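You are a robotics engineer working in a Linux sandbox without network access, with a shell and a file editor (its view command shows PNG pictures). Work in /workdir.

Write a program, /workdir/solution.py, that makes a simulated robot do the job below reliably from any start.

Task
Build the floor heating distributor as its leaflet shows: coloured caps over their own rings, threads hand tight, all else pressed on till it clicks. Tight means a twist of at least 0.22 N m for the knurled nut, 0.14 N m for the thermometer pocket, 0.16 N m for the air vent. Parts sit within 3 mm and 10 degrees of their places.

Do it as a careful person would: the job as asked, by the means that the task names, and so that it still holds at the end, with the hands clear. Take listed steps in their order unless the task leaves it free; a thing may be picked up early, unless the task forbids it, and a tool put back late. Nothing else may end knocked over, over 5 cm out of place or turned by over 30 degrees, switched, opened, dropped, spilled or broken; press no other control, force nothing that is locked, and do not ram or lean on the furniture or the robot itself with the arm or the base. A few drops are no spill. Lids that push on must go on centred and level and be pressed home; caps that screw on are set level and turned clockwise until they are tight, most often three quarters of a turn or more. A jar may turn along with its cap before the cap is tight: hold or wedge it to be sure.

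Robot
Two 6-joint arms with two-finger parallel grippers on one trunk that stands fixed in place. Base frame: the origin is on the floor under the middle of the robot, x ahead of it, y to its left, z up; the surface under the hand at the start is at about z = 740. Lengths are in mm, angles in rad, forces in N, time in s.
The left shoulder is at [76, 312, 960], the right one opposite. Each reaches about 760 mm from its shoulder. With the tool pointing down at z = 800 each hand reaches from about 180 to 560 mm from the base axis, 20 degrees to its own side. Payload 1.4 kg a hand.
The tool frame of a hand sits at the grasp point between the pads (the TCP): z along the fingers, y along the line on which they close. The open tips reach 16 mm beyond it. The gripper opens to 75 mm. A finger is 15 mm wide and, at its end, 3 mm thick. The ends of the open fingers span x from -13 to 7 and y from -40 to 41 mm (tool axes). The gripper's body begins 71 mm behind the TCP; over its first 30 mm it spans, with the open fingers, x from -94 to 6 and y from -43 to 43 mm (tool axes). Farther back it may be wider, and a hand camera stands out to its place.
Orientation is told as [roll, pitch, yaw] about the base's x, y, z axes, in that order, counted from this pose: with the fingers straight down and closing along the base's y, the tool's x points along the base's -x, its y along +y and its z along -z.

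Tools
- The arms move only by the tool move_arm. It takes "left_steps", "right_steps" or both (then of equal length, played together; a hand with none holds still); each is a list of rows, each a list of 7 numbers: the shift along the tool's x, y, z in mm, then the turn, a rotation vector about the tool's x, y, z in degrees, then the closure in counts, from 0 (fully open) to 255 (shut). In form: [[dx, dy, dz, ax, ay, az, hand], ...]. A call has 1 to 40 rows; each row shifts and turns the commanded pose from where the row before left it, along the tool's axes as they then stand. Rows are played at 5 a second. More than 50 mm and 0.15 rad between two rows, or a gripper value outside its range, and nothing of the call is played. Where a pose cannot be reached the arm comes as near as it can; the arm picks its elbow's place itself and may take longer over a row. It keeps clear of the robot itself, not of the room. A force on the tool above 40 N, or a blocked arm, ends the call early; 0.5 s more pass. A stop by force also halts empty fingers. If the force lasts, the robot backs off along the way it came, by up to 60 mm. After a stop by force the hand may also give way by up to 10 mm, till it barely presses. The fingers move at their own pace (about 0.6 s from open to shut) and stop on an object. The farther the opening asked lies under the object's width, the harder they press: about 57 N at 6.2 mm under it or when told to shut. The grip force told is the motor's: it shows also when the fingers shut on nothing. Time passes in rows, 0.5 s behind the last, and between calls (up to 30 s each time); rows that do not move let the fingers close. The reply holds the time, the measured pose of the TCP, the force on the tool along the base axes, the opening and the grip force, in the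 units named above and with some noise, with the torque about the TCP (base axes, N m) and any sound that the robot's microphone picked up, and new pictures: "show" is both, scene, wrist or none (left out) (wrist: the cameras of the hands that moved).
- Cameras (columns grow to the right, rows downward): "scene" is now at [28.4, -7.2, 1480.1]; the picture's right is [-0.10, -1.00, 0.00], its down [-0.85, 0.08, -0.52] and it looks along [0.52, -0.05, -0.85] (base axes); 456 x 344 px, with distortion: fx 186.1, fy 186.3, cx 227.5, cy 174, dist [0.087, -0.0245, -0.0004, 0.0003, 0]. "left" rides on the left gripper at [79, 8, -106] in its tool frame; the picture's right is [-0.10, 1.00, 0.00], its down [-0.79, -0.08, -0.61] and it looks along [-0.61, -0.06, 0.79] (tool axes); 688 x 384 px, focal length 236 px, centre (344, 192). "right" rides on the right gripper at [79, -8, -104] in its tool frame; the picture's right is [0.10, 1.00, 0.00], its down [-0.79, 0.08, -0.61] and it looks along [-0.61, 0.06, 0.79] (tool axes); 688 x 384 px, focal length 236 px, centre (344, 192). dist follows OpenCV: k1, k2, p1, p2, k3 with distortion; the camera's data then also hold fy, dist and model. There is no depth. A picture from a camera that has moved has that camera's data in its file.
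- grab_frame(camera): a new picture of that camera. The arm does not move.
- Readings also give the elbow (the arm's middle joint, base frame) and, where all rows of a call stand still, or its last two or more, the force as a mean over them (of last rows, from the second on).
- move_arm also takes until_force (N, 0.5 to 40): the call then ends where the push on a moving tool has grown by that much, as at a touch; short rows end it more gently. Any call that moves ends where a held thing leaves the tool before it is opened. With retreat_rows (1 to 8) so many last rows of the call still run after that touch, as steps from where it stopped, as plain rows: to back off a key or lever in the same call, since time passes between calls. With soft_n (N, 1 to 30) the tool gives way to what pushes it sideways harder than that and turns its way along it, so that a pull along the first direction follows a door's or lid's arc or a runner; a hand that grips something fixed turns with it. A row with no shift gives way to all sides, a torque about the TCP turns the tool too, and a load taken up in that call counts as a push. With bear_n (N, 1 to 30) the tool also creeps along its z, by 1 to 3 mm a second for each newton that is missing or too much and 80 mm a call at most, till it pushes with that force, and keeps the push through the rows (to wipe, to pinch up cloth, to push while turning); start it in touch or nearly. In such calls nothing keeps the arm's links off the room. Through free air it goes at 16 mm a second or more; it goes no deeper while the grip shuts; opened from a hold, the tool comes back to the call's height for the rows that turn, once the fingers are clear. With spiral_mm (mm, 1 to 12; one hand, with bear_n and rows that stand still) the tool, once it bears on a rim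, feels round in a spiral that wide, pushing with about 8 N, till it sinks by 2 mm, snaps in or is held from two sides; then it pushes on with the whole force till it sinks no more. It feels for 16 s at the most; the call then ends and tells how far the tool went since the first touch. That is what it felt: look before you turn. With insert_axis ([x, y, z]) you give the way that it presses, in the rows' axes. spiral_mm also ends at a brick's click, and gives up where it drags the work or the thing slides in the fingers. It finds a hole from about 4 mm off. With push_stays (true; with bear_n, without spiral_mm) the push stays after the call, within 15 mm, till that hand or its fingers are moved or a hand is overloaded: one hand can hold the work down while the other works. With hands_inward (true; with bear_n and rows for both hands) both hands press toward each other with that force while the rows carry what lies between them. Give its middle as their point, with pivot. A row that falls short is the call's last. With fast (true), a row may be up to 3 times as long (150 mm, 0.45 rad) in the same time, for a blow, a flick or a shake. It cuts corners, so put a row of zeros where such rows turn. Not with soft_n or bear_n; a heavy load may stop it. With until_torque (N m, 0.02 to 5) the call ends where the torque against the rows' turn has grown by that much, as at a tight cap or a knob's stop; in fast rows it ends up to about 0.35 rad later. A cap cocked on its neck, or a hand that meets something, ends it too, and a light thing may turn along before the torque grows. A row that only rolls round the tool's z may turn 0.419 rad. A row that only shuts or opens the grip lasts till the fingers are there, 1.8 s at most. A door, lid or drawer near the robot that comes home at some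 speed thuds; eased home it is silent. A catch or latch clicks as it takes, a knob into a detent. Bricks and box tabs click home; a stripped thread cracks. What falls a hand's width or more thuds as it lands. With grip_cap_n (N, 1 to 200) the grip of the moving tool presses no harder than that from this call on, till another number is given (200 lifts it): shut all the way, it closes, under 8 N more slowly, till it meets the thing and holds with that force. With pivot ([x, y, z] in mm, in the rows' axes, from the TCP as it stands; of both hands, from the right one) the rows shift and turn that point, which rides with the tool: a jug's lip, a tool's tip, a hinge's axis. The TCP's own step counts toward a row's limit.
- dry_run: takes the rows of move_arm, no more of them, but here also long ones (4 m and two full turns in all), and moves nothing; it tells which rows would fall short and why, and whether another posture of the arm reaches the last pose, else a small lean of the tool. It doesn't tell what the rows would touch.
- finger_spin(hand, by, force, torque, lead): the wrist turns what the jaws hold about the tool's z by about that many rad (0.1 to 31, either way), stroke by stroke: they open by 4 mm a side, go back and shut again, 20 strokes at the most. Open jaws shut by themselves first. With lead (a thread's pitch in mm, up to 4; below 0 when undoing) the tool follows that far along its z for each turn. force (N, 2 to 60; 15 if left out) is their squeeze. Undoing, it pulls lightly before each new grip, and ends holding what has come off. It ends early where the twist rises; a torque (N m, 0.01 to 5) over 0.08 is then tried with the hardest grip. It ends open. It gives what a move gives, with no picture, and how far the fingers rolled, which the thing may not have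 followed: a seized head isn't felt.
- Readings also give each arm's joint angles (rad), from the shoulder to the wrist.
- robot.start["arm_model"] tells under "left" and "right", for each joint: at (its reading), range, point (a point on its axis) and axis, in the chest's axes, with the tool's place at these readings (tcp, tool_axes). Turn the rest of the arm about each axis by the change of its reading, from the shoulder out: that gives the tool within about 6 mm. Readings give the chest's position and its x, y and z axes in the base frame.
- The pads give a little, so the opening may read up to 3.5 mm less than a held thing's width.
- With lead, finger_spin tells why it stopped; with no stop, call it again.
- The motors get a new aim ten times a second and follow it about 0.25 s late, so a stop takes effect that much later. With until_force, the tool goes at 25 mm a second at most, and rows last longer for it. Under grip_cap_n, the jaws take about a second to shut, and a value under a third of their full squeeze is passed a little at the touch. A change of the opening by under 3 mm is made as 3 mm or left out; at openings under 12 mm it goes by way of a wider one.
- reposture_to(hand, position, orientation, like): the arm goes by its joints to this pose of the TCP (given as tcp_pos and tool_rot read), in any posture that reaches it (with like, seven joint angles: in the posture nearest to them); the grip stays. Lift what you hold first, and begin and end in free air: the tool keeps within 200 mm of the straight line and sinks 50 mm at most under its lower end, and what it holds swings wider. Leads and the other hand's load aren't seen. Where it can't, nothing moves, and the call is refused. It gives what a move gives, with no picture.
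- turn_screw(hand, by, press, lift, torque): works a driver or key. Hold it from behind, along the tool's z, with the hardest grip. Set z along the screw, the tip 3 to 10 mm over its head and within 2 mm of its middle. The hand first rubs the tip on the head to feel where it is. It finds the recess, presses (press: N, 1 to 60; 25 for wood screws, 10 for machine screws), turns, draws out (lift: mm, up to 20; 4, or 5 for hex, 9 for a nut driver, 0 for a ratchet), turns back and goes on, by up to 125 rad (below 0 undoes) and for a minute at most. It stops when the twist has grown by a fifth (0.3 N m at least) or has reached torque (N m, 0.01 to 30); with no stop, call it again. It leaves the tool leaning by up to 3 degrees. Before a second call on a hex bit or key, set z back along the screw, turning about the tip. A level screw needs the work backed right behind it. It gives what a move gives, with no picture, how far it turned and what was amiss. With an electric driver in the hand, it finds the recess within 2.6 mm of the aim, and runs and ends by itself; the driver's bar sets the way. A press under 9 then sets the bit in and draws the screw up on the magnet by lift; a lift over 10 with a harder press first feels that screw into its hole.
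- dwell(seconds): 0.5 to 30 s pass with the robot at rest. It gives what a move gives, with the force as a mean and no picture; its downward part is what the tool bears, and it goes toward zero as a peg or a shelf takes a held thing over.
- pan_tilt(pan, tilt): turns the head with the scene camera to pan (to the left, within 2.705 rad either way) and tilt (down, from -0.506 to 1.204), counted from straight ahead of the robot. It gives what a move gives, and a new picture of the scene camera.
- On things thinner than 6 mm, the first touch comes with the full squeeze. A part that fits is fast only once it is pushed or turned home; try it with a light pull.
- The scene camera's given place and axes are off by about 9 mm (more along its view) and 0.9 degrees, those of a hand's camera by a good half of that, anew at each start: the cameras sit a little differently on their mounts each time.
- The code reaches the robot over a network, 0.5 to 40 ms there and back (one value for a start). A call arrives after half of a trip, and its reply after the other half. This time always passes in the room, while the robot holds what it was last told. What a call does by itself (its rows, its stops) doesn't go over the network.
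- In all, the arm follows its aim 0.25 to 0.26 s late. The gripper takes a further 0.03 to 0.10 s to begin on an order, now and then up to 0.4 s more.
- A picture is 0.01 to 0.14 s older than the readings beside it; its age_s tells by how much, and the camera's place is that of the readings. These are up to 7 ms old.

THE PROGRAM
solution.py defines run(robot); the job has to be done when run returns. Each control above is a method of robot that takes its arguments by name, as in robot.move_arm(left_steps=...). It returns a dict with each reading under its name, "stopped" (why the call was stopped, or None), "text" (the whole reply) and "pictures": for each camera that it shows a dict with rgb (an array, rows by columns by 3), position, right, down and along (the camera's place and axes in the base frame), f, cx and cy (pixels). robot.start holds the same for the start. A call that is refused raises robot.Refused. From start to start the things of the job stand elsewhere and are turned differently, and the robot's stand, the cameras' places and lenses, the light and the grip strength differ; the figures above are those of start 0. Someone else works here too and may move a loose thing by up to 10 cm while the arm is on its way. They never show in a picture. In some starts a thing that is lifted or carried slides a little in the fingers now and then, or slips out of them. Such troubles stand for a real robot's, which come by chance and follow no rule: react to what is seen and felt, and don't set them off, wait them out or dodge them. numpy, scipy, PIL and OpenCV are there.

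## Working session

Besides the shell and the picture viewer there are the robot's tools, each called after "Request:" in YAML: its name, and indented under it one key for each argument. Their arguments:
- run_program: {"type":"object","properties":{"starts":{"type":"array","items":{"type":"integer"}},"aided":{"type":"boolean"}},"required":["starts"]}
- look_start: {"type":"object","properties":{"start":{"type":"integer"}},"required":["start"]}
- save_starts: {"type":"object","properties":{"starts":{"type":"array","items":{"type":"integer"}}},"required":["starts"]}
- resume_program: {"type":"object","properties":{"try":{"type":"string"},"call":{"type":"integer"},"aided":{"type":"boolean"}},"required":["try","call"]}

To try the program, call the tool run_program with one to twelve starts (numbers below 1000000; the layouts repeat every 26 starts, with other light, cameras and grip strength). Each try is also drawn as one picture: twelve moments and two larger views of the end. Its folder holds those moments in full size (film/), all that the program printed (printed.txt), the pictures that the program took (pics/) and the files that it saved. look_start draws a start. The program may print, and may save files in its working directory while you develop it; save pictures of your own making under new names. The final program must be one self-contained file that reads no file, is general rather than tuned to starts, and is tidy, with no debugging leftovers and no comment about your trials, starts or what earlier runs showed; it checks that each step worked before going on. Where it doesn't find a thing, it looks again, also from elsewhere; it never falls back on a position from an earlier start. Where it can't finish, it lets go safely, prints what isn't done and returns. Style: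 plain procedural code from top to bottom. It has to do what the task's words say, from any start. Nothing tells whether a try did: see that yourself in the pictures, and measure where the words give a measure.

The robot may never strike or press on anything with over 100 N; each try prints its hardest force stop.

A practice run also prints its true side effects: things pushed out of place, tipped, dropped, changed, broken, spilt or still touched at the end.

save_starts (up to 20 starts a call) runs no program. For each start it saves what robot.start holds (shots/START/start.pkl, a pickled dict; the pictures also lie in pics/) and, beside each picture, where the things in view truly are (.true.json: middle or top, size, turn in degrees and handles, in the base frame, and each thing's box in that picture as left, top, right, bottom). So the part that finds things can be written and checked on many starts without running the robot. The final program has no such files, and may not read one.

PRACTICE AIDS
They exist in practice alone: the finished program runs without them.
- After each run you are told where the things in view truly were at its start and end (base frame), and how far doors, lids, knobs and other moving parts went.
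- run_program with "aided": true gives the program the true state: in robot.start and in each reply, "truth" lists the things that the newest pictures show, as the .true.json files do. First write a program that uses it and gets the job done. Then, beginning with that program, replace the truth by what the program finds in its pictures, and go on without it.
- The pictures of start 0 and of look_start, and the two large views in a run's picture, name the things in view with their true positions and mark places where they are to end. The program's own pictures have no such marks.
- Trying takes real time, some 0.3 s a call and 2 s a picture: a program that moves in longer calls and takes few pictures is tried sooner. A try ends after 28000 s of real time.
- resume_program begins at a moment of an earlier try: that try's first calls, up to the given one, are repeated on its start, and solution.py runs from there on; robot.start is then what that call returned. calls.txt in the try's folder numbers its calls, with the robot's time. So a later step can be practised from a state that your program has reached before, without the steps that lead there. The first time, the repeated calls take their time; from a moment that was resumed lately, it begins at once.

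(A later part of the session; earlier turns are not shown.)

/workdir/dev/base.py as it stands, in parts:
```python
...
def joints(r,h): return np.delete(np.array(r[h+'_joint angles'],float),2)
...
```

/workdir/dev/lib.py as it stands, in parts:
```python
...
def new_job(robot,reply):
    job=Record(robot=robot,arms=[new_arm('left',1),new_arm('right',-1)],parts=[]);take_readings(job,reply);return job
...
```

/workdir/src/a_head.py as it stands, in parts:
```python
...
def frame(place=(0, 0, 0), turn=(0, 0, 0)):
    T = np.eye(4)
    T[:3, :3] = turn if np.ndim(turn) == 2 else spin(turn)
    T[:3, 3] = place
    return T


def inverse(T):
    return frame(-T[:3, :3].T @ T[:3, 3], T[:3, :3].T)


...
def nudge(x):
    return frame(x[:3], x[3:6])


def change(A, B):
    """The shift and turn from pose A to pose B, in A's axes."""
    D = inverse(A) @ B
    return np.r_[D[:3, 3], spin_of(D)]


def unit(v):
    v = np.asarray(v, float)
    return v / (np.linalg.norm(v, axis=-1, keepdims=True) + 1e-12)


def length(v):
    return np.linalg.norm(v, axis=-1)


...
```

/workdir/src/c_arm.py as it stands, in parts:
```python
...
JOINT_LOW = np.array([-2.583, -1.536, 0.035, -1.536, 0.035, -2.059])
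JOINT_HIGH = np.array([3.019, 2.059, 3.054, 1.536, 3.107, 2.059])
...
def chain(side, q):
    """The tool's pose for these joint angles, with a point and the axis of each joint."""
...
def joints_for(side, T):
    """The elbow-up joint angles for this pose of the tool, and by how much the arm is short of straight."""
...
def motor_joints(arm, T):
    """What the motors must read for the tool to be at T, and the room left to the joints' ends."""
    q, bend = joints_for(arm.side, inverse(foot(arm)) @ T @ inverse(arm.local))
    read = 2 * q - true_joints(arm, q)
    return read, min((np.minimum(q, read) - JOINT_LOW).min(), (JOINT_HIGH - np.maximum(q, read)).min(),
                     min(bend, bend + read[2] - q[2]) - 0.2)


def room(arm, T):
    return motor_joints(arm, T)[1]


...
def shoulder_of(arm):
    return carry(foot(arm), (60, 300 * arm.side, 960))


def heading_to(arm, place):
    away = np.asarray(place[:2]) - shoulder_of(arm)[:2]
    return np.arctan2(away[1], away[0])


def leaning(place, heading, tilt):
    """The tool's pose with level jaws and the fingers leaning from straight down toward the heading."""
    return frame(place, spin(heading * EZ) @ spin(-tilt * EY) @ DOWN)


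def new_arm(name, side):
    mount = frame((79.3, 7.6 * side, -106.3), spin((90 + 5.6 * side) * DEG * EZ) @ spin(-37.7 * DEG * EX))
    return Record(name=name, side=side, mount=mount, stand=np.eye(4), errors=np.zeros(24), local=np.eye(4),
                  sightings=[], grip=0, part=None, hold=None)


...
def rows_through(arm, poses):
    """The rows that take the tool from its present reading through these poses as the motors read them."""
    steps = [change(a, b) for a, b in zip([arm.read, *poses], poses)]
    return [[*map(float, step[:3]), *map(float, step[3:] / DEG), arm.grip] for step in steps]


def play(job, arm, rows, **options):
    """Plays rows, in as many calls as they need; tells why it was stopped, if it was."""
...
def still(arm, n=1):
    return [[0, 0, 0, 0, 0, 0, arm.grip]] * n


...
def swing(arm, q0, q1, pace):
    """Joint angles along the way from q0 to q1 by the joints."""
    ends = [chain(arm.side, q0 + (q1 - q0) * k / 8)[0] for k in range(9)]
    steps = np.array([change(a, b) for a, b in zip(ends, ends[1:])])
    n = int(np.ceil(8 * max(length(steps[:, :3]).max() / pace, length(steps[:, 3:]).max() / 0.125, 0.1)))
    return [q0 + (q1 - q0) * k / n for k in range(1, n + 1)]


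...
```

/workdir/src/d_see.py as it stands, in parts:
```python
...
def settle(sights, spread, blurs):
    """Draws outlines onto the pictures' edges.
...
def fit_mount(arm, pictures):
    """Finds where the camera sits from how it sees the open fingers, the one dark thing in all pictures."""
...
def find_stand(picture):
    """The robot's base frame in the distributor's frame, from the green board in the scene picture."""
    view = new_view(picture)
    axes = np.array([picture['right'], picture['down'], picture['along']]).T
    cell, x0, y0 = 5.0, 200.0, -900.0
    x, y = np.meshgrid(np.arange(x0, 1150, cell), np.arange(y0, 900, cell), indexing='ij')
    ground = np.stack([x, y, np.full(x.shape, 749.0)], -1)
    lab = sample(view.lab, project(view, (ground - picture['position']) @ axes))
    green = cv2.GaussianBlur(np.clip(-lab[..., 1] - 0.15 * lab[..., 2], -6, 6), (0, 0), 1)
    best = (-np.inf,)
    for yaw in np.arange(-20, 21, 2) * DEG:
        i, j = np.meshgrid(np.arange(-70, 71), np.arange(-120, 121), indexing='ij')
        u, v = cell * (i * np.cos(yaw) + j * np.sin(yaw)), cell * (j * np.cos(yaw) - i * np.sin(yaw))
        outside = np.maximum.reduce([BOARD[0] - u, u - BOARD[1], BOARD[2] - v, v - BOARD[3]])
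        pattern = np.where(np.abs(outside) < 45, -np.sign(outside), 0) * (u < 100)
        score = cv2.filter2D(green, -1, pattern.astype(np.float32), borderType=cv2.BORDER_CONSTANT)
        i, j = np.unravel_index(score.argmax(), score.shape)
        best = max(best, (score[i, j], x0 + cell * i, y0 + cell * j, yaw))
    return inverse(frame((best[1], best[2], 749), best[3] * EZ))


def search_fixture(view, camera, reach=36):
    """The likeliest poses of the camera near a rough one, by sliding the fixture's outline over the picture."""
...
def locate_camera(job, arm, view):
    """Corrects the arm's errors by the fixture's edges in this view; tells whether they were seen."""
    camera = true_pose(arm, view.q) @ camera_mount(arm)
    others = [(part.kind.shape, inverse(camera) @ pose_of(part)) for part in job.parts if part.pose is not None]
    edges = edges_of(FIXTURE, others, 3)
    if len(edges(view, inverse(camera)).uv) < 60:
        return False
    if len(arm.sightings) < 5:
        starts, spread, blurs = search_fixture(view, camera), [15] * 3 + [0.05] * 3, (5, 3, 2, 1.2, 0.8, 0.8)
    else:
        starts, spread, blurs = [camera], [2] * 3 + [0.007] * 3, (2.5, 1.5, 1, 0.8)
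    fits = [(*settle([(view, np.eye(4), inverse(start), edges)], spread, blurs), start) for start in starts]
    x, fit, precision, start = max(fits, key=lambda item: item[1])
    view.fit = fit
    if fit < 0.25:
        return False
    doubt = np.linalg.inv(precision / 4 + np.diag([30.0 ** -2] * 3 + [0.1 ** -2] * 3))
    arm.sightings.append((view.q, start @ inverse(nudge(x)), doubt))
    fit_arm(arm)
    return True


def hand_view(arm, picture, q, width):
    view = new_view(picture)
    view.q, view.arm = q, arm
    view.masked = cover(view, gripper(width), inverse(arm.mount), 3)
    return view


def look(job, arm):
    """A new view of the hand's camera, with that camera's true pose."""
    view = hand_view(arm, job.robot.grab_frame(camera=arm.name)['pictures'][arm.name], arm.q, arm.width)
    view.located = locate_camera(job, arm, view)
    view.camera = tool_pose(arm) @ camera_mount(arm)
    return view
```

View /workdir/v/a.png

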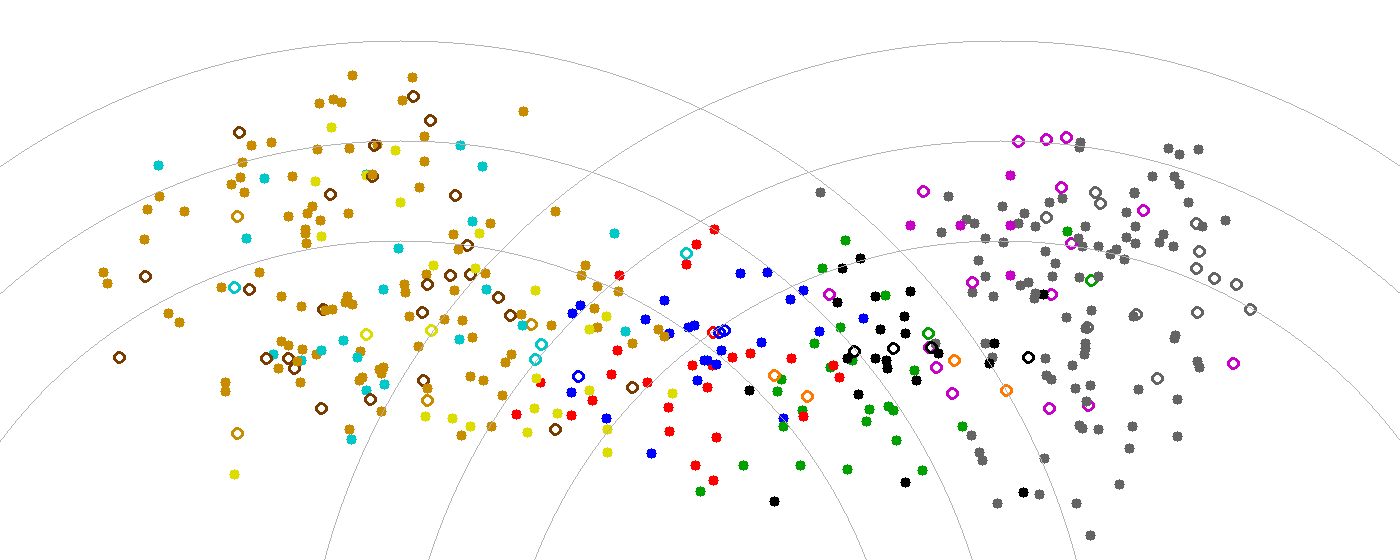

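```bash
cd /workdir/src && python - <<'E'
import re
s=open('d_see.py').read()
s=s.replace("""    for yaw in np.arange(-20, 21, 2) * DEG:""","""    for yaw in np.arange(-15, 16) * DEG:""")
s=s.replace("""np.where(np.abs(outside) < 45, -np.sign(outside), 0) * (u < 100)""","""-np.tanh(outside / 8) * np.exp(-(outside / 40) ** 2) * np.clip((120 - u) / 40, 0, 1)""")
a=s.index("    if len(arm.sightings) < 5:");b=s.index("    doubt = np.linalg.inv(precision / 4")
s=s[:a]+'''    start, fit = camera, 0
    if arm.agreed >= 3:
        x, fit, precision = settle([(view, np.eye(4), inverse(camera), edges)], [2] * 3 + [0.007] * 3, (2.5, 1.5, 1, 0.8))
    if fit < 0.28 and arm.part is None:
        fits = [(*settle([(view, np.eye(4), inverse(start), edges)], [15] * 3 + [0.05] * 3, (5, 3, 2, 1.2, 0.8, 0.8)), start)
                for start in search_fixture(view, camera)]
        x, fit, precision, start = max(fits, key=lambda item: item[1])
    view.fit = fit
    seen = start @ inverse(nudge(x)) if fit else camera
    near = length(change(camera, seen)[:3]) < 7
    if fit < (0.22 if near and arm.agreed >= 3 else 0.3):
        return False
    arm.agreed += near
'''+s[b:]
s=s.replace("arm.sightings.append((view.q, start @ inverse(nudge(x)), doubt))","arm.sightings.append((view.q, seen, doubt))")
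open('d_see.py','w').write(s)
s=open('c_arm.py').read()
s=s.replace("sightings=[], grip=0","sightings=[], agreed=0, grip=0")
s+='''

def sweep(job, arm, q, pace=40):
    """Moves the arm by its joints."""
    arm.local = np.eye(4)
    poses = [chain(arm.side, step)[0] for step in swing(arm, arm.q, q, pace)]
    return play(job, arm, rows_through(arm, poses) + still(arm))
'''
open('c_arm.py','w').write(s)
E
cat > h_survey.py <<'E'


# ------------------------------------------------------------------------------------------ survey

PARK = (250, 480, 980, 0, 0)
# Views in the robot's base frame, for the left arm: x, y, z, heading and tilt in degrees.
SURVEY = ((450, 140, 1000, -22, 25), (450, 60, 940, -35, 15), (330, 70, 980, -15, 0), (330, 260, 980, 0, 0),
          (330, 450, 980, 10, 0), (450, 450, 980, 5, 22), (480, 300, 970, -5, 22))
# Views close to the distributor, in its frame: x, y, z, heading beyond the straight one, tilt and roll.
CLOSE_VIEWS = ((-130, 150, 200, -30, 42, 0), (-90, 100, 150, 0, 52, 0), (-150, 60, 170, 32, 45, 0), (-170, 120, 190, 0, 30, 25))


def posture(arm, x, y, z, heading, tilt):
    return joints_for(arm.side, leaning((x, y * arm.side, z), heading * arm.side * DEG, tilt * DEG))[0]


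def park(job, arm):
    sweep(job, arm, posture(arm, *PARK))


def survey(job, arm):
    """Looks over this arm's half of the table; the first time, this also calibrates the arm."""
    shots = []
    for place in SURVEY:
        sweep(job, arm, posture(arm, *place))
        shots.append((job.robot.grab_frame(camera=arm.name)['pictures'][arm.name], arm.q, arm.width))
    if not arm.sightings:
        fit_mount(arm, [shot[0] for shot in shots])
    views = [hand_view(arm, *shot) for shot in shots]
    for k in (0, 1, 6, 5, 2, 3, 4):
        locate_camera(job, arm, views[k])
    return views


def calibrate(job, arm):
    """Looks at the distributor from the kind of postures in which the arm will work on it."""
    for x, y, z, heading, tilt, roll in CLOSE_VIEWS:
        place = np.array([x, y * arm.side, z], float)
        while True:
            T = leaning(place, heading_to(arm, place) + heading * arm.side * DEG, tilt * DEG) @ frame(turn=roll * DEG * EZ)
            if room(arm, T) > 0.08:
                break
            place[:2] -= 15 * unit(place[:2] - shoulder_of(arm)[:2])
        sweep(job, arm, motor_joints(arm, T)[0])
        look(job, arm)
E
cat > /workdir/dev/rec.py <<'E'
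import pickle,sys,time,numpy as np
class Rec:
    """logs every call"""
    def __init__(s,robot,verbose=False):
        s.r=robot;s.start=robot.start;s.Refused=robot.Refused;s.log=[];s.verbose=verbose;s.last=robot.start
    def __getattr__(s,n):
        def f(**kw):
            r=getattr(s.r,n)(**kw);s.log.append((n,kw,r))
            if s.verbose and n!='grab_frame':
                h='right' if 'right_steps' in kw or kw.get('hand')=='right' else 'left'
                extra=[l for l in r['text'].split('\n') if not l.startswith(('left_','right_','chest','head','time_s')) and 'allow a turn' not in l]
                print(f"  [{len(s.log)}] t={r['time_s']} {h[0]} n={len(kw.get(h+'_steps',[]))} { {k:v for k,v in kw.items() if 'steps' not in k} } F={r[h+'_contact_force']} T={r[h+'_ft_torque']} w={r[h+'_gripper_width']} gf={r[h+'_gripper_force']} {r['stopped'] or ''} {extra or ''}",flush=True)
            return r
        return f
    def save(s,extra=None): pickle.dump((s.start,s.log,extra),open('log.pkl','wb'))
E
cat > /workdir/solution.py <<'E'
import sys; sys.path.insert(0,'/workdir/dev')
from lib import *
from rec import Rec
def run(robot):
    sys.stdout=open('out.txt','w');robot=Rec(robot);job=new_job(robot,robot.start);t=time.time()
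    for arm in job.arms: park(job,arm)
    stand=find_stand(robot.pan_tilt(pan=0,tilt=1.0)['pictures']['scene']);print(inverse(stand))
    for arm in job.arms:
        arm.stand=stand;V=survey(job,arm);print([round(getattr(v,'fit',0),2) for v in V]);calibrate(job,arm);park(job,arm)
        print(len(arm.sightings),arm.agreed,arm.errors[:12]/DEG,arm.errors[12:15],arm.errors[15:18]/DEG,arm.errors[18:21],time.time()-t,time.process_time(),flush=True)
    robot.save([vars(a) for a in job.arms])
E
cd /workdir/dev; python - <<'E'
from lib import *
for side in (1,-1):
  a=new_arm('x',side)
  for p in (PARK,*SURVEY):
    q=posture(a,*p);print(p,q,min((q-JOINT_LOW).min(),(JOINT_HIGH-q).min()).round(2),length(chain(side,q)[0][:3,3]-(p[0],p[1]*side,p[2])).round(2))
E
```

```text
(250, 480, 980, 0, 0) [-0.66  0.09  1.73  1.32  1.57 -0.66] 0.22 0.0
(450, 140, 1000, -22, 25) [0.39 0.34 1.36 1.01 1.57 0.01] 0.53 0.0
(450, 60, 940, -35, 15) [ 0.55  0.68  1.05  1.14  1.56 -0.06] 0.39 0.0
(330, 70, 980, -15, 0) [0.66 0.49 1.21 1.44 1.57 0.4 ] 0.1 0.0
(330, 260, 980, 0, 0) [0.13 0.17 1.64 1.33 1.57 0.13] 0.21 0.0
(330, 450, 980, 10, 0) [-0.47  0.3   1.48  1.36  1.57 -0.29] 0.17 0.0
(450, 450, 980, 5, 22) [-0.38  0.38  1.37  1.02  1.46 -0.27] 0.52 0.0
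(480, 300, 970, -5, 22) [-0.    0.38  1.41  0.97  1.54 -0.09] 0.57 0.0
(250, 480, 980, 0, 0) [-0.66  0.09  1.73  1.32  1.57 -0.66] 0.22 0.0
(450, 140, 1000, -22, 25) [0.39 0.34 1.36 1.01 1.57 0.01] 0.53 0.0
(450, 60, 940, -35, 15) [ 0.55  0.68  1.05  1.14  1.56 -0.06] 0.39 0.0
(330, 70, 980, -15, 0) [0.66 0.49 1.21 1.44 1.57 0.4 ] 0.1 0.0
(330, 260, 980, 0, 0) [0.13 0.17 1.64 1.33 1.57 0.13] 0.21 0.0
(330, 450, 980, 10, 0) [-0.47  0.3   1.48  1.36  1.57 -0.29] 0.17 0.0
(450, 450, 980, 5, 22) [-0.38  0.38  1.37  1.02  1.46 -0.27] 0.52 0.0
(480, 300, 970, -5, 22) [-0.    0.38  1.41  0.97  1.54 -0.09] 0.57 0.0
```

Request:
run_program:
  starts: [0,1,2,3,4,5,6,7,8,9,10,11]
  aided: true

```text
start 0: the program ran to its end; ended at 58 s after 49 calls; force stops 0; side effects: none; picture: runs/009_start0/film.png
truly, at the start (base frame, mm): valve insert middle [700.0, 298.0, 779.0], turned 93.0 degrees; valve insert middle [658.0, 429.0, 770.0], turned -64.0 degrees; valve insert middle [697.0, 381.0, 779.0], turned 141.0 degrees; valve insert middle [566.0, 247.0, 779.0], turned -163.0 degrees; knurled nut middle [484.0, -433.0, 749.0], turned -64.0 degrees; knurled nut middle [563.0, -426.0, 758.0], turned -11.0 degrees; knurled nut middle [658.0, -380.0, 758.0], turned 101.0 degrees; knurled nut middle [652.0, -468.0, 758.0], turned -50.0 degrees; red valve cap middle [556.0, 4.0, 760.0], turned 162.0 degrees; yellow valve cap middle [382.0, 248.0, 751.0], turned -124.0 degrees; green valve cap middle [473.0, -140.0, 751.0], turned 67.0 degrees; blue valve cap middle [475.0, 6.0, 751.0], turned 18.0 degrees; thermometer pocket middle [485.0, 190.0, 753.0], turned -51.0 degrees; dial thermometer middle [469.0, 75.0, 762.0], turned -163.0 degrees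; air vent middle [557.0, -371.0, 765.0], turned 41.0 degrees; vent cap middle [532.0, -142.0, 757.0], turned 174.0 degrees
truly, at the end (base frame, mm): valve insert middle [700.0, 298.0, 779.0], turned 93.0 degrees; valve insert middle [658.0, 429.0, 770.0], turned -64.0 degrees; valve insert middle [697.0, 381.0, 779.0], turned 141.0 degrees; valve insert middle [566.0, 247.0, 779.0], turned -163.0 degrees; knurled nut middle [484.0, -433.0, 749.0], turned -64.0 degrees; knurled nut middle [563.0, -426.0, 758.0], turned -11.0 degrees; knurled nut middle [658.0, -380.0, 758.0], turned 101.0 degrees; knurled nut middle [652.0, -468.0, 758.0], turned -50.0 degrees; red valve cap middle [556.0, 4.0, 760.0], turned 162.0 degrees; yellow valve cap middle [382.0, 248.0, 751.0], turned -124.0 degrees; green valve cap middle [473.0, -140.0, 751.0], turned 67.0 degrees; blue valve cap middle [475.0, 6.0, 751.0], turned 18.0 degrees; thermometer pocket middle [485.0, 190.0, 753.0], turned -51.0 degrees; dial thermometer middle [469.0, 75.0, 762.0], turned -163.0 degrees; air vent middle [557.0, -371.0, 765.0], turned 41.0 degrees; vent cap middle [532.0, -142.0, 757.0], turned 174.0 degrees

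start 1: the program ran to its end; ended at 59 s after 49 calls; force stops 0; side effects: none; picture: runs/009_start1/film.png
truly, at the start (base frame, mm): valve insert middle [455.0, 412.0, 770.0], turned 47.0 degrees; valve insert middle [446.0, 189.0, 770.0], turned 15.0 degrees; valve insert middle [516.0, 296.0, 779.0], turned 49.0 degrees; valve insert middle [510.0, 246.0, 779.0], turned 179.0 degrees; knurled nut middle [577.0, -318.0, 758.0], turned -162.0 degrees; knurled nut middle [518.0, -328.0, 758.0], turned -119.0 degrees; knurled nut middle [306.0, -339.0, 749.0], turned -37.0 degrees; knurled nut middle [486.0, -436.0, 756.0], turned -71.0 degrees; red valve cap middle [426.0, 89.0, 751.0], turned -86.0 degrees; yellow valve cap middle [673.0, 369.0, 760.0], turned 77.0 degrees; green valve cap middle [390.0, -102.0, 751.0], turned 126.0 degrees; blue valve cap middle [450.0, -21.0, 751.0], turned -154.0 degrees; thermometer pocket middle [606.0, 370.0, 762.0], turned -173.0 degrees; dial thermometer middle [416.0, 316.0, 762.0], turned -180.0 degrees; air vent middle [575.0, -260.0, 785.0], turned -90.0 degrees; vent cap middle [542.0, -160.0, 757.0], turned 85.0 degrees
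truly, at the end (base frame, mm): valve insert middle [455.0, 412.0, 770.0], turned 47.0 degrees; valve insert middle [446.0, 189.0, 770.0], turned 15.0 degrees; valve insert middle [516.0, 296.0, 779.0], turned 49.0 degrees; valve insert middle [510.0, 246.0, 779.0], turned 179.0 degrees; knurled nut middle [577.0, -318.0, 758.0], turned -162.0 degrees; knurled nut middle [518.0, -328.0, 758.0], turned -119.0 degrees; knurled nut middle [306.0, -339.0, 749.0], turned -37.0 degrees; knurled nut middle [486.0, -436.0, 756.0], turned -71.0 degrees; red valve cap middle [426.0, 89.0, 751.0], turned -86.0 degrees; yellow valve cap middle [673.0, 369.0, 760.0], turned 77.0 degrees; green valve cap middle [390.0, -102.0, 751.0], turned 126.0 degrees; blue valve cap middle [450.0, -21.0, 751.0], turned -154.0 degrees; thermometer pocket middle [606.0, 370.0, 762.0], turned -173.0 degrees; dial thermometer middle [416.0, 316.0, 762.0], turned -180.0 degrees; air vent middle [575.0, -260.0, 785.0], turned -90.0 degrees; vent cap middle [542.0, -160.0, 757.0], turned 85.0 degrees

start 2: the program ran to its end; ended at 58 s after 49 calls; force stops 0; side effects: none; picture: runs/009_start2/film.png
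truly, at the start (base frame, mm): valve insert middle [367.0, 463.0, 752.0], turned 52.0 degrees; valve insert middle [567.0, 395.0, 779.0], turned -16.0 degrees; valve insert middle [405.0, 198.0, 770.0], turned -131.0 degrees; knurled nut middle [457.0, -285.0, 758.0], turned -90.0 degrees; knurled nut middle [442.0, -345.0, 758.0], turned 26.0 degrees; knurled nut middle [524.0, -285.0, 758.0], turned -90.0 degrees; knurled nut middle [524.0, -352.0, 758.0], turned -90.0 degrees; red valve cap middle [369.0, 31.0, 751.0], turned -157.0 degrees; yellow valve cap middle [619.0, 385.0, 760.0], turned -114.0 degrees; green valve cap middle [374.0, -262.0, 751.0], turned -177.0 degrees; blue valve cap middle [440.0, -4.0, 760.0], turned 31.0 degrees; thermometer pocket middle [392.0, 379.0, 751.0], turned 40.0 degrees; dial thermometer middle [361.0, 349.0, 762.0], turned 84.0 degrees; air vent middle [609.0, -223.0, 765.0], turned 178.0 degrees; vent cap middle [299.0, -74.0, 748.0], turned 83.0 degrees; butterfly handle middle [404.0, -107.0, 749.0], turned 114.0 degrees
truly, at the end (base frame, mm): valve insert middle [367.0, 463.0, 752.0], turned 52.0 degrees; valve insert middle [567.0, 395.0, 779.0], turned -16.0 degrees; valve insert middle [405.0, 198.0, 770.0], turned -131.0 degrees; valve insert middle [608.0, 465.0, 779.0], turned -179.0 degrees; knurled nut middle [457.0, -285.0, 758.0], turned -90.0 degrees; knurled nut middle [442.0, -345.0, 758.0], turned 26.0 degrees; knurled nut middle [524.0, -285.0, 758.0], turned -90.0 degrees; knurled nut middle [524.0, -352.0, 758.0], turned -90.0 degrees; red valve cap middle [369.0, 31.0, 751.0], turned -157.0 degrees; yellow valve cap middle [619.0, 385.0, 760.0], turned -114.0 degrees; green valve cap middle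 [374.0, -262.0, 751.0], turned -177.0 degrees; blue valve cap middle [440.0, -4.0, 760.0], turned 31.0 degrees; thermometer pocket middle [392.0, 379.0, 751.0], turned 40.0 degrees; dial thermometer middle [361.0, 349.0, 762.0], turned 84.0 degrees; air vent middle [609.0, -223.0, 765.0], turned 178.0 degrees; vent cap middle [299.0, -74.0, 748.0], turned 83.0 degrees

start 3: the program ran to its end; ended at 58 s after 49 calls; force stops 0; side effects: none; picture: runs/009_start3/film.png
truly, at the start (base frame, mm): valve insert middle [508.0, 295.0, 770.0], turned -137.0 degrees; valve insert middle [689.0, 177.0, 779.0], turned 109.0 degrees; valve insert middle [496.0, 348.0, 770.0], turned 65.0 degrees; valve insert middle [624.0, 408.0, 770.0], turned 73.0 degrees; knurled nut middle [646.0, -479.0, 758.0], turned -33.0 degrees; knurled nut middle [433.0, -499.0, 749.0], turned -49.0 degrees; knurled nut middle [516.0, -536.0, 754.0], turned 167.0 degrees; knurled nut middle [580.0, -525.0, 758.0], turned -161.0 degrees; red valve cap middle [435.0, -12.0, 751.0], turned 40.0 degrees; yellow valve cap middle [567.0, 221.0, 760.0], turned 132.0 degrees; green valve cap middle [520.0, -391.0, 757.0], turned -123.0 degrees; blue valve cap middle [482.0, -163.0, 751.0], turned 28.0 degrees; thermometer pocket middle [503.0, 202.0, 751.0], turned 100.0 degrees; dial thermometer middle [547.0, 14.0, 771.0], turned -102.0 degrees; air vent middle [663.0, -366.0, 765.0], turned 4.0 degrees; vent cap middle [447.0, -238.0, 748.0], turned 128.0 degrees
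truly, at the end (base frame, mm): valve insert middle [508.0, 295.0, 770.0], turned -137.0 degrees; valve insert middle [689.0, 177.0, 779.0], turned 109.0 degrees; valve insert middle [496.0, 348.0, 770.0], turned 65.0 degrees; valve insert middle [624.0, 408.0, 770.0], turned 73.0 degrees; knurled nut middle [646.0, -479.0, 758.0], turned -33.0 degrees; knurled nut middle [433.0, -499.0, 749.0], turned -49.0 degrees; knurled nut middle [516.0, -536.0, 754.0], turned 167.0 degrees; knurled nut middle [580.0, -525.0, 758.0], turned -161.0 degrees; red valve cap middle [435.0, -12.0, 751.0], turned 40.0 degrees; yellow valve cap middle [567.0, 221.0, 760.0], turned 132.0 degrees; green valve cap middle [520.0, -391.0, 757.0], turned -123.0 degrees; blue valve cap middle [482.0, -163.0, 751.0], turned 28.0 degrees; thermometer pocket middle [503.0, 202.0, 751.0], turned 100.0 degrees; dial thermometer middle [547.0, 14.0, 771.0], turned -102.0 degrees; air vent middle [663.0, -366.0, 765.0], turned 4.0 degrees; vent cap middle [447.0, -238.0, 748.0], turned 128.0 degrees

start 4: the program ran to its end; ended at 60 s after 49 calls; force stops 0; side effects: none; picture: runs/009_start4/film.png
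truly, at the start (base frame, mm): valve insert middle [400.0, 273.0, 752.0], turned 101.0 degrees; valve insert middle [481.0, 256.0, 779.0], turned 167.0 degrees; valve insert middle [517.0, 593.0, 770.0], turned 57.0 degrees; valve insert middle [623.0, 460.0, 779.0], turned 176.0 degrees; knurled nut middle [502.0, -334.0, 758.0], turned 51.0 degrees; knurled nut middle [348.0, -279.0, 749.0], turned -138.0 degrees; knurled nut middle [604.0, -248.0, 758.0], turned 172.0 degrees; knurled nut middle [583.0, -346.0, 756.0], turned 136.0 degrees; red valve cap middle [418.0, 160.0, 751.0], turned -85.0 degrees; yellow valve cap middle [326.0, 466.0, 751.0], turned 11.0 degrees; green valve cap middle [335.0, -100.0, 751.0], turned 171.0 degrees; blue valve cap middle [487.0, 128.0, 760.0], turned 43.0 degrees; thermometer pocket middle [491.0, 377.0, 762.0], turned 155.0 degrees; dial thermometer middle [635.0, 542.0, 771.0], turned 15.0 degrees; air vent middle [433.0, -236.0, 756.0], turned 96.0 degrees; vent cap middle [442.0, -175.0, 748.0], turned -172.0 degrees
truly, at the end (base frame, mm): valve insert middle [400.0, 273.0, 752.0], turned 101.0 degrees; valve insert middle [481.0, 256.0, 779.0], turned 167.0 degrees; valve insert middle [517.0, 593.0, 770.0], turned 57.0 degrees; valve insert middle [623.0, 460.0, 779.0], turned 176.0 degrees; knurled nut middle [502.0, -334.0, 758.0], turned 51.0 degrees; knurled nut middle [348.0, -279.0, 749.0], turned -138.0 degrees; knurled nut middle [604.0, -248.0, 758.0], turned 172.0 degrees; knurled nut middle [583.0, -346.0, 756.0], turned 136.0 degrees; red valve cap middle [418.0, 160.0, 751.0], turned -85.0 degrees; yellow valve cap middle [326.0, 466.0, 751.0], turned 11.0 degrees; green valve cap middle [335.0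, -100.0, 751.0], turned 171.0 degrees; blue valve cap middle [487.0, 128.0, 760.0], turned 43.0 degrees; thermometer pocket middle [491.0, 377.0, 762.0], turned 155.0 degrees; dial thermometer middle [635.0, 542.0, 771.0], turned 15.0 degrees; air vent middle [433.0, -236.0, 756.0], turned 96.0 degrees; vent cap middle [442.0, -175.0, 748.0], turned -172.0 degrees

start 5: the program ran to its end; ended at 60 s after 49 calls; force stops 0; side effects: none; picture: runs/009_start5/film.png
truly, at the start (base frame, mm): valve insert middle [698.0, 359.0, 779.0], turned 73.0 degrees; valve insert middle [514.0, 103.0, 770.0], turned 68.0 degrees; valve insert middle [486.0, 179.0, 770.0], turned 16.0 degrees; valve insert middle [513.0, 479.0, 770.0], turned 107.0 degrees; knurled nut middle [537.0, -355.0, 758.0], turned 105.0 degrees; knurled nut middle [608.0, -434.0, 758.0], turned 168.0 degrees; knurled nut middle [435.0, -372.0, 749.0], turned -92.0 degrees; knurled nut middle [653.0, -379.0, 758.0], turned -18.0 degrees; red valve cap middle [450.0, 83.0, 751.0], turned -71.0 degrees; yellow valve cap middle [374.0, 230.0, 751.0], turned 142.0 degrees; green valve cap middle [457.0, -114.0, 751.0], turned -16.0 degrees; blue valve cap middle [436.0, -16.0, 751.0], turned -37.0 degrees; thermometer pocket middle [680.0, 270.0, 762.0], turned 27.0 degrees; dial thermometer middle [626.0, 334.0, 771.0], turned 156.0 degrees; air vent middle [659.0, -318.0, 765.0], turned 70.0 degrees; vent cap middle [457.0, -294.0, 748.0], turned 78.0 degrees
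truly, at the end (base frame, mm): valve insert middle [698.0, 359.0, 779.0], turned 73.0 degrees; valve insert middle [514.0, 103.0, 770.0], turned 68.0 degrees; valve insert middle [486.0, 179.0, 770.0], turned 16.0 degrees; valve insert middle [513.0, 479.0, 770.0], turned 107.0 degrees; knurled nut middle [537.0, -355.0, 758.0], turned 105.0 degrees; knurled nut middle [608.0, -434.0, 758.0], turned 168.0 degrees; knurled nut middle [435.0, -372.0, 749.0], turned -92.0 degrees; knurled nut middle [653.0, -379.0, 758.0], turned -18.0 degrees; red valve cap middle [450.0, 83.0, 751.0], turned -71.0 degrees; yellow valve cap middle [374.0, 230.0, 751.0], turned 142.0 degrees; green valve cap middle [457.0, -114.0, 751.0], turned -16.0 degrees; blue valve cap middle [436.0, -16.0, 751.0], turned -37.0 degrees; thermometer pocket middle [680.0, 270.0, 762.0], turned 27.0 degrees; dial thermometer middle [626.0, 334.0, 771.0], turned 156.0 degrees; air vent middle [659.0, -318.0, 765.0], turned 70.0 degrees; vent cap middle [457.0, -294.0, 748.0], turned 78.0 degrees

start 6: the program ran to its end; ended at 58 s after 49 calls; force stops 0; side effects: none; picture: runs/009_start6/film.png
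truly, at the start (base frame, mm): valve insert middle [498.0, 355.0, 779.0], turned 33.0 degrees; valve insert middle [433.0, 317.0, 770.0], turned -161.0 degrees; valve insert middle [638.0, 458.0, 779.0], turned 92.0 degrees; valve insert middle [438.0, 195.0, 770.0], turned -38.0 degrees; knurled nut middle [297.0, -297.0, 749.0], turned 157.0 degrees; knurled nut middle [515.0, -320.0, 758.0], turned 147.0 degrees; knurled nut middle [577.0, -274.0, 758.0], turned 24.0 degrees; knurled nut middle [608.0, -395.0, 757.0], turned 14.0 degrees; red valve cap middle [525.0, 81.0, 760.0], turned 169.0 degrees; yellow valve cap middle [510.0, 165.0, 760.0], turned -90.0 degrees; green valve cap middle [330.0, -222.0, 751.0], turned 96.0 degrees; blue valve cap middle [408.0, 129.0, 751.0], turned 103.0 degrees; thermometer pocket middle [442.0, 412.0, 753.0], turned 66.0 degrees; dial thermometer middle [513.0, 466.0, 771.0], turned 60.0 degrees; air vent middle [575.0, -210.0, 785.0], turned -90.0 degrees; vent cap middle [410.0, -49.0, 748.0], turned 104.0 degrees
truly, at the end (base frame, mm): valve insert middle [498.0, 355.0, 779.0], turned 33.0 degrees; valve insert middle [433.0, 317.0, 770.0], turned -161.0 degrees; valve insert middle [638.0, 458.0, 779.0], turned 92.0 degrees; valve insert middle [438.0, 195.0, 770.0], turned -38.0 degrees; knurled nut middle [297.0, -297.0, 749.0], turned 157.0 degrees; knurled nut middle [515.0, -320.0, 758.0], turned 147.0 degrees; knurled nut middle [577.0, -274.0, 758.0], turned 24.0 degrees; knurled nut middle [608.0, -395.0, 757.0], turned 14.0 degrees; red valve cap middle [525.0, 81.0, 760.0], turned 169.0 degrees; yellow valve cap middle [510.0, 165.0, 760.0], turned -90.0 degrees; green valve cap middle [330.0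, -222.0, 751.0], turned 96.0 degrees; blue valve cap middle [408.0, 129.0, 751.0], turned 103.0 degrees; thermometer pocket middle [442.0, 412.0, 753.0], turned 66.0 degrees; dial thermometer middle [513.0, 466.0, 771.0], turned 60.0 degrees; air vent middle [575.0, -210.0, 785.0], turned -90.0 degrees; vent cap middle [410.0, -49.0, 748.0], turned 104.0 degrees

start 7: the program ran to its end; ended at 60 s after 49 calls; force stops 0; side effects: none; picture: runs/009_start7/film.png
truly, at the start (base frame, mm): valve insert middle [504.0, 419.0, 770.0], turned -114.0 degrees; valve insert middle [526.0, 274.0, 779.0], turned -157.0 degrees; valve insert middle [656.0, 323.0, 779.0], turned 146.0 degrees; valve insert middle [525.0, 119.0, 779.0], turned -28.0 degrees; knurled nut middle [598.0, -488.0, 758.0], turned 0.0 degrees; knurled nut middle [523.0, -379.0, 758.0], turned 65.0 degrees; knurled nut middle [588.0, -426.0, 758.0], turned -134.0 degrees; knurled nut middle [372.0, -382.0, 749.0], turned 157.0 degrees; red valve cap middle [384.0, -103.0, 751.0], turned 111.0 degrees; yellow valve cap middle [470.0, 269.0, 757.0], turned -178.0 degrees; green valve cap middle [391.0, -169.0, 751.0], turned -6.0 degrees; blue valve cap middle [510.0, -103.0, 760.0], turned -5.0 degrees; thermometer pocket middle [432.0, 406.0, 753.0], turned 162.0 degrees; dial thermometer middle [410.0, 334.0, 762.0], turned 142.0 degrees; air vent middle [575.0, -310.0, 785.0], turned -90.0 degrees; vent cap middle [509.0, -210.0, 757.0], turned -125.0 degrees
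truly, at the end (base frame, mm): valve insert middle [504.0, 419.0, 770.0], turned -114.0 degrees; valve insert middle [526.0, 274.0, 779.0], turned -157.0 degrees; valve insert middle [656.0, 323.0, 779.0], turned 146.0 degrees; valve insert middle [525.0, 119.0, 779.0], turned -28.0 degrees; knurled nut middle [598.0, -488.0, 758.0], turned 0.0 degrees; knurled nut middle [523.0, -379.0, 758.0], turned 65.0 degrees; knurled nut middle [588.0, -426.0, 758.0], turned -134.0 degrees; knurled nut middle [372.0, -382.0, 749.0], turned 157.0 degrees; red valve cap middle [384.0, -103.0, 751.0], turned 111.0 degrees; yellow valve cap middle [470.0, 269.0, 757.0], turned -178.0 degrees; green valve cap middle [391.0, -169.0, 751.0], turned -6.0 degrees; blue valve cap middle [510.0, -103.0, 760.0], turned -5.0 degrees; thermometer pocket middle [432.0, 406.0, 753.0], turned 162.0 degrees; dial thermometer middle [410.0, 334.0, 762.0], turned 142.0 degrees; air vent middle [575.0, -310.0, 785.0], turned -90.0 degrees; vent cap middle [509.0, -210.0, 757.0], turned -125.0 degrees

start 8: the program ran to its end; ended at 58 s after 49 calls; force stops 0; side effects: none; picture: runs/009_start8/film.png
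truly, at the start (base frame, mm): valve insert middle [701.0, 367.0, 779.0], turned -81.0 degrees; valve insert middle [463.0, 228.0, 770.0], turned 13.0 degrees; valve insert middle [476.0, 169.0, 752.0], turned -108.0 degrees; valve insert middle [473.0, 103.0, 770.0], turned 146.0 degrees; knurled nut middle [472.0, -385.0, 749.0], turned 128.0 degrees; knurled nut middle [566.0, -463.0, 758.0], turned 65.0 degrees; knurled nut middle [562.0, -378.0, 758.0], turned -146.0 degrees; knurled nut middle [624.0, -474.0, 758.0], turned 99.0 degrees; red valve cap middle [443.0, -32.0, 751.0], turned -58.0 degrees; yellow valve cap middle [422.0, 164.0, 751.0], turned -113.0 degrees; green valve cap middle [440.0, -152.0, 751.0], turned 166.0 degrees; blue valve cap middle [500.0, 36.0, 751.0], turned -23.0 degrees; thermometer pocket middle [525.0, 250.0, 754.0], turned -53.0 degrees; dial thermometer middle [460.0, 357.0, 762.0], turned -36.0 degrees; air vent middle [625.0, -310.0, 785.0], turned -90.0 degrees; vent cap middle [420.0, -216.0, 748.0], turned 144.0 degrees
truly, at the end (base frame, mm): valve insert middle [701.0, 367.0, 779.0], turned -81.0 degrees; valve insert middle [463.0, 228.0, 770.0], turned 13.0 degrees; valve insert middle [476.0, 169.0, 752.0], turned -108.0 degrees; valve insert middle [473.0, 103.0, 770.0], turned 146.0 degrees; knurled nut middle [472.0, -385.0, 749.0], turned 128.0 degrees; knurled nut middle [566.0, -463.0, 758.0], turned 65.0 degrees; knurled nut middle [562.0, -378.0, 758.0], turned -146.0 degrees; knurled nut middle [624.0, -474.0, 758.0], turned 99.0 degrees; red valve cap middle [443.0, -32.0, 751.0], turned -58.0 degrees; yellow valve cap middle [422.0, 164.0, 751.0], turned -113.0 degrees; green valve cap middle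 [440.0, -152.0, 751.0], turned 166.0 degrees; blue valve cap middle [500.0, 36.0, 751.0], turned -23.0 degrees; thermometer pocket middle [525.0, 250.0, 754.0], turned -53.0 degrees; dial thermometer middle [460.0, 357.0, 762.0], turned -36.0 degrees; air vent middle [625.0, -310.0, 785.0], turned -90.0 degrees; vent cap middle [420.0, -216.0, 748.0], turned 144.0 degrees

start 9: the program ran to its end; ended at 60 s after 49 calls; force stops 0; side effects: none; picture: runs/009_start9/film.png
truly, at the start (base frame, mm): valve insert middle [584.0, 463.0, 752.0], turned -151.0 degrees; valve insert middle [494.0, 399.0, 779.0], turned -161.0 degrees; valve insert middle [454.0, 282.0, 770.0], turned 38.0 degrees; valve insert middle [423.0, 338.0, 770.0], turned -106.0 degrees; knurled nut middle [546.0, -410.0, 758.0], turned -26.0 degrees; knurled nut middle [352.0, -429.0, 749.0], turned -82.0 degrees; knurled nut middle [415.0, -390.0, 749.0], turned 94.0 degrees; knurled nut middle [577.0, -496.0, 756.0], turned 70.0 degrees; red valve cap middle [468.0, -13.0, 757.0], turned -128.0 degrees; yellow valve cap middle [371.0, 93.0, 751.0], turned -169.0 degrees; green valve cap middle [360.0, -196.0, 751.0], turned -65.0 degrees; blue valve cap middle [382.0, -83.0, 751.0], turned 27.0 degrees; thermometer pocket middle [516.0, 273.0, 762.0], turned -109.0 degrees; dial thermometer middle [655.0, 240.0, 771.0], turned 106.0 degrees; air vent middle [575.0, -310.0, 785.0], turned -90.0 degrees; vent cap middle [432.0, -187.0, 748.0], turned 29.0 degrees
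truly, at the end (base frame, mm): valve insert middle [584.0, 463.0, 752.0], turned -151.0 degrees; valve insert middle [494.0, 399.0, 779.0], turned -161.0 degrees; valve insert middle [454.0, 282.0, 770.0], turned 38.0 degrees; valve insert middle [423.0, 338.0, 770.0], turned -106.0 degrees; knurled nut middle [546.0, -410.0, 758.0], turned -26.0 degrees; knurled nut middle [352.0, -429.0, 749.0], turned -82.0 degrees; knurled nut middle [415.0, -390.0, 749.0], turned 94.0 degrees; knurled nut middle [577.0, -496.0, 756.0], turned 70.0 degrees; red valve cap middle [468.0, -13.0, 757.0], turned -128.0 degrees; yellow valve cap middle [371.0, 93.0, 751.0], turned -169.0 degrees; green valve cap middle [360.0, -196.0, 751.0], turned -65.0 degrees; blue valve cap middle [382.0, -83.0, 751.0], turned 27.0 degrees; thermometer pocket middle [516.0, 273.0, 762.0], turned -109.0 degrees; dial thermometer middle [655.0, 240.0, 771.0], turned 106.0 degrees; air vent middle [575.0, -310.0, 785.0], turned -90.0 degrees; vent cap middle [432.0, -187.0, 748.0], turned 29.0 degrees

start 10: the program ran to its end; ended at 58 s after 49 calls; force stops 0; side effects: none; picture: runs/009_start10/film.png
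truly, at the start (base frame, mm): valve insert middle [471.0, 42.0, 770.0], turned -42.0 degrees; valve insert middle [577.0, 210.0, 779.0], turned -161.0 degrees; valve insert middle [584.0, 412.0, 770.0], turned -10.0 degrees; valve insert middle [492.0, 106.0, 770.0], turned -136.0 degrees; knurled nut middle [557.0, -435.0, 758.0], turned -90.0 degrees; knurled nut middle [465.0, -475.0, 749.0], turned 94.0 degrees; knurled nut middle [522.0, -514.0, 755.0], turned -124.0 degrees; knurled nut middle [651.0, -498.0, 758.0], turned -168.0 degrees; red valve cap middle [423.0, -139.0, 751.0], turned -52.0 degrees; yellow valve cap middle [392.0, 166.0, 751.0], turned -146.0 degrees; green valve cap middle [569.0, -367.0, 760.0], turned -140.0 degrees; blue valve cap middle [501.0, -90.0, 751.0], turned -117.0 degrees; thermometer pocket middle [704.0, 287.0, 762.0], turned 71.0 degrees; dial thermometer middle [634.0, 218.0, 771.0], turned 63.0 degrees; air vent middle [661.0, -346.0, 765.0], turned -122.0 degrees; vent cap middle [467.0, -205.0, 748.0], turned -60.0 degrees
truly, at the end (base frame, mm): valve insert middle [471.0, 42.0, 770.0], turned -42.0 degrees; valve insert middle [577.0, 210.0, 779.0], turned -161.0 degrees; valve insert middle [584.0, 412.0, 770.0], turned -10.0 degrees; valve insert middle [492.0, 106.0, 770.0], turned -136.0 degrees; knurled nut middle [557.0, -435.0, 758.0], turned -90.0 degrees; knurled nut middle [465.0, -475.0, 749.0], turned 94.0 degrees; knurled nut middle [522.0, -514.0, 755.0], turned -124.0 degrees; knurled nut middle [651.0, -498.0, 758.0], turned -168.0 degrees; red valve cap middle [423.0, -139.0, 751.0], turned -52.0 degrees; yellow valve cap middle [392.0, 166.0, 751.0], turned -146.0 degrees; green valve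 cap middle [569.0, -367.0, 760.0], turned -140.0 degrees; blue valve cap middle [501.0, -90.0, 751.0], turned -117.0 degrees; thermometer pocket middle [704.0, 287.0, 762.0], turned 71.0 degrees; dial thermometer middle [634.0, 218.0, 771.0], turned 63.0 degrees; air vent middle [661.0, -346.0, 765.0], turned -122.0 degrees; vent cap middle [467.0, -205.0, 748.0], turned -60.0 degrees

start 11: the program ran to its end; ended at 58 s after 49 calls; force stops 0; side effects: none; picture: runs/009_start11/film.png
truly, at the start (base frame, mm): valve insert middle [487.0, 532.0, 770.0], turned 169.0 degrees; valve insert middle [491.0, 368.0, 779.0], turned 20.0 degrees; valve insert middle [365.0, 239.0, 770.0], turned 111.0 degrees; valve insert middle [371.0, 351.0, 770.0], turned -178.0 degrees; knurled nut middle [483.0, -366.0, 758.0], turned 91.0 degrees; knurled nut middle [371.0, -398.0, 749.0], turned -86.0 degrees; knurled nut middle [508.0, -272.0, 758.0], turned 106.0 degrees; knurled nut middle [554.0, -382.0, 758.0], turned -56.0 degrees; red valve cap middle [385.0, 129.0, 751.0], turned 135.0 degrees; yellow valve cap middle [564.0, 379.0, 760.0], turned 55.0 degrees; green valve cap middle [374.0, -83.0, 751.0], turned 152.0 degrees; blue valve cap middle [347.0, 49.0, 751.0], turned -104.0 degrees; thermometer pocket middle [401.0, 330.0, 751.0], turned 40.0 degrees; dial thermometer middle [441.0, 165.0, 771.0], turned -172.0 degrees; air vent middle [392.0, -349.0, 756.0], turned 70.0 degrees; vent cap middle [442.0, -147.0, 757.0], turned -171.0 degrees
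truly, at the end (base frame, mm): valve insert middle [487.0, 532.0, 770.0], turned 169.0 degrees; valve insert middle [491.0, 368.0, 779.0], turned 20.0 degrees; valve insert middle [365.0, 239.0, 770.0], turned 111.0 degrees; valve insert middle [371.0, 351.0, 770.0], turned -178.0 degrees; knurled nut middle [483.0, -366.0, 758.0], turned 91.0 degrees; knurled nut middle [371.0, -398.0, 749.0], turned -86.0 degrees; knurled nut middle [508.0, -272.0, 758.0], turned 106.0 degrees; knurled nut middle [554.0, -382.0, 758.0], turned -56.0 degrees; red valve cap middle [385.0, 129.0, 751.0], turned 135.0 degrees; yellow valve cap middle [564.0, 379.0, 760.0], turned 55.0 degrees; green valve cap middle [374.0, -83.0, 751.0], turned 152.0 degrees; blue valve cap middle [347.0, 49.0, 751.0], turned -104.0 degrees; thermometer pocket middle [401.0, 330.0, 751.0], turned 40.0 degrees; dial thermometer middle [441.0, 165.0, 771.0], turned -172.0 degrees; air vent middle [392.0, -349.0, 756.0], turned 70.0 degrees; vent cap middle [442.0, -147.0, 757.0], turned -171.0 degrees
```

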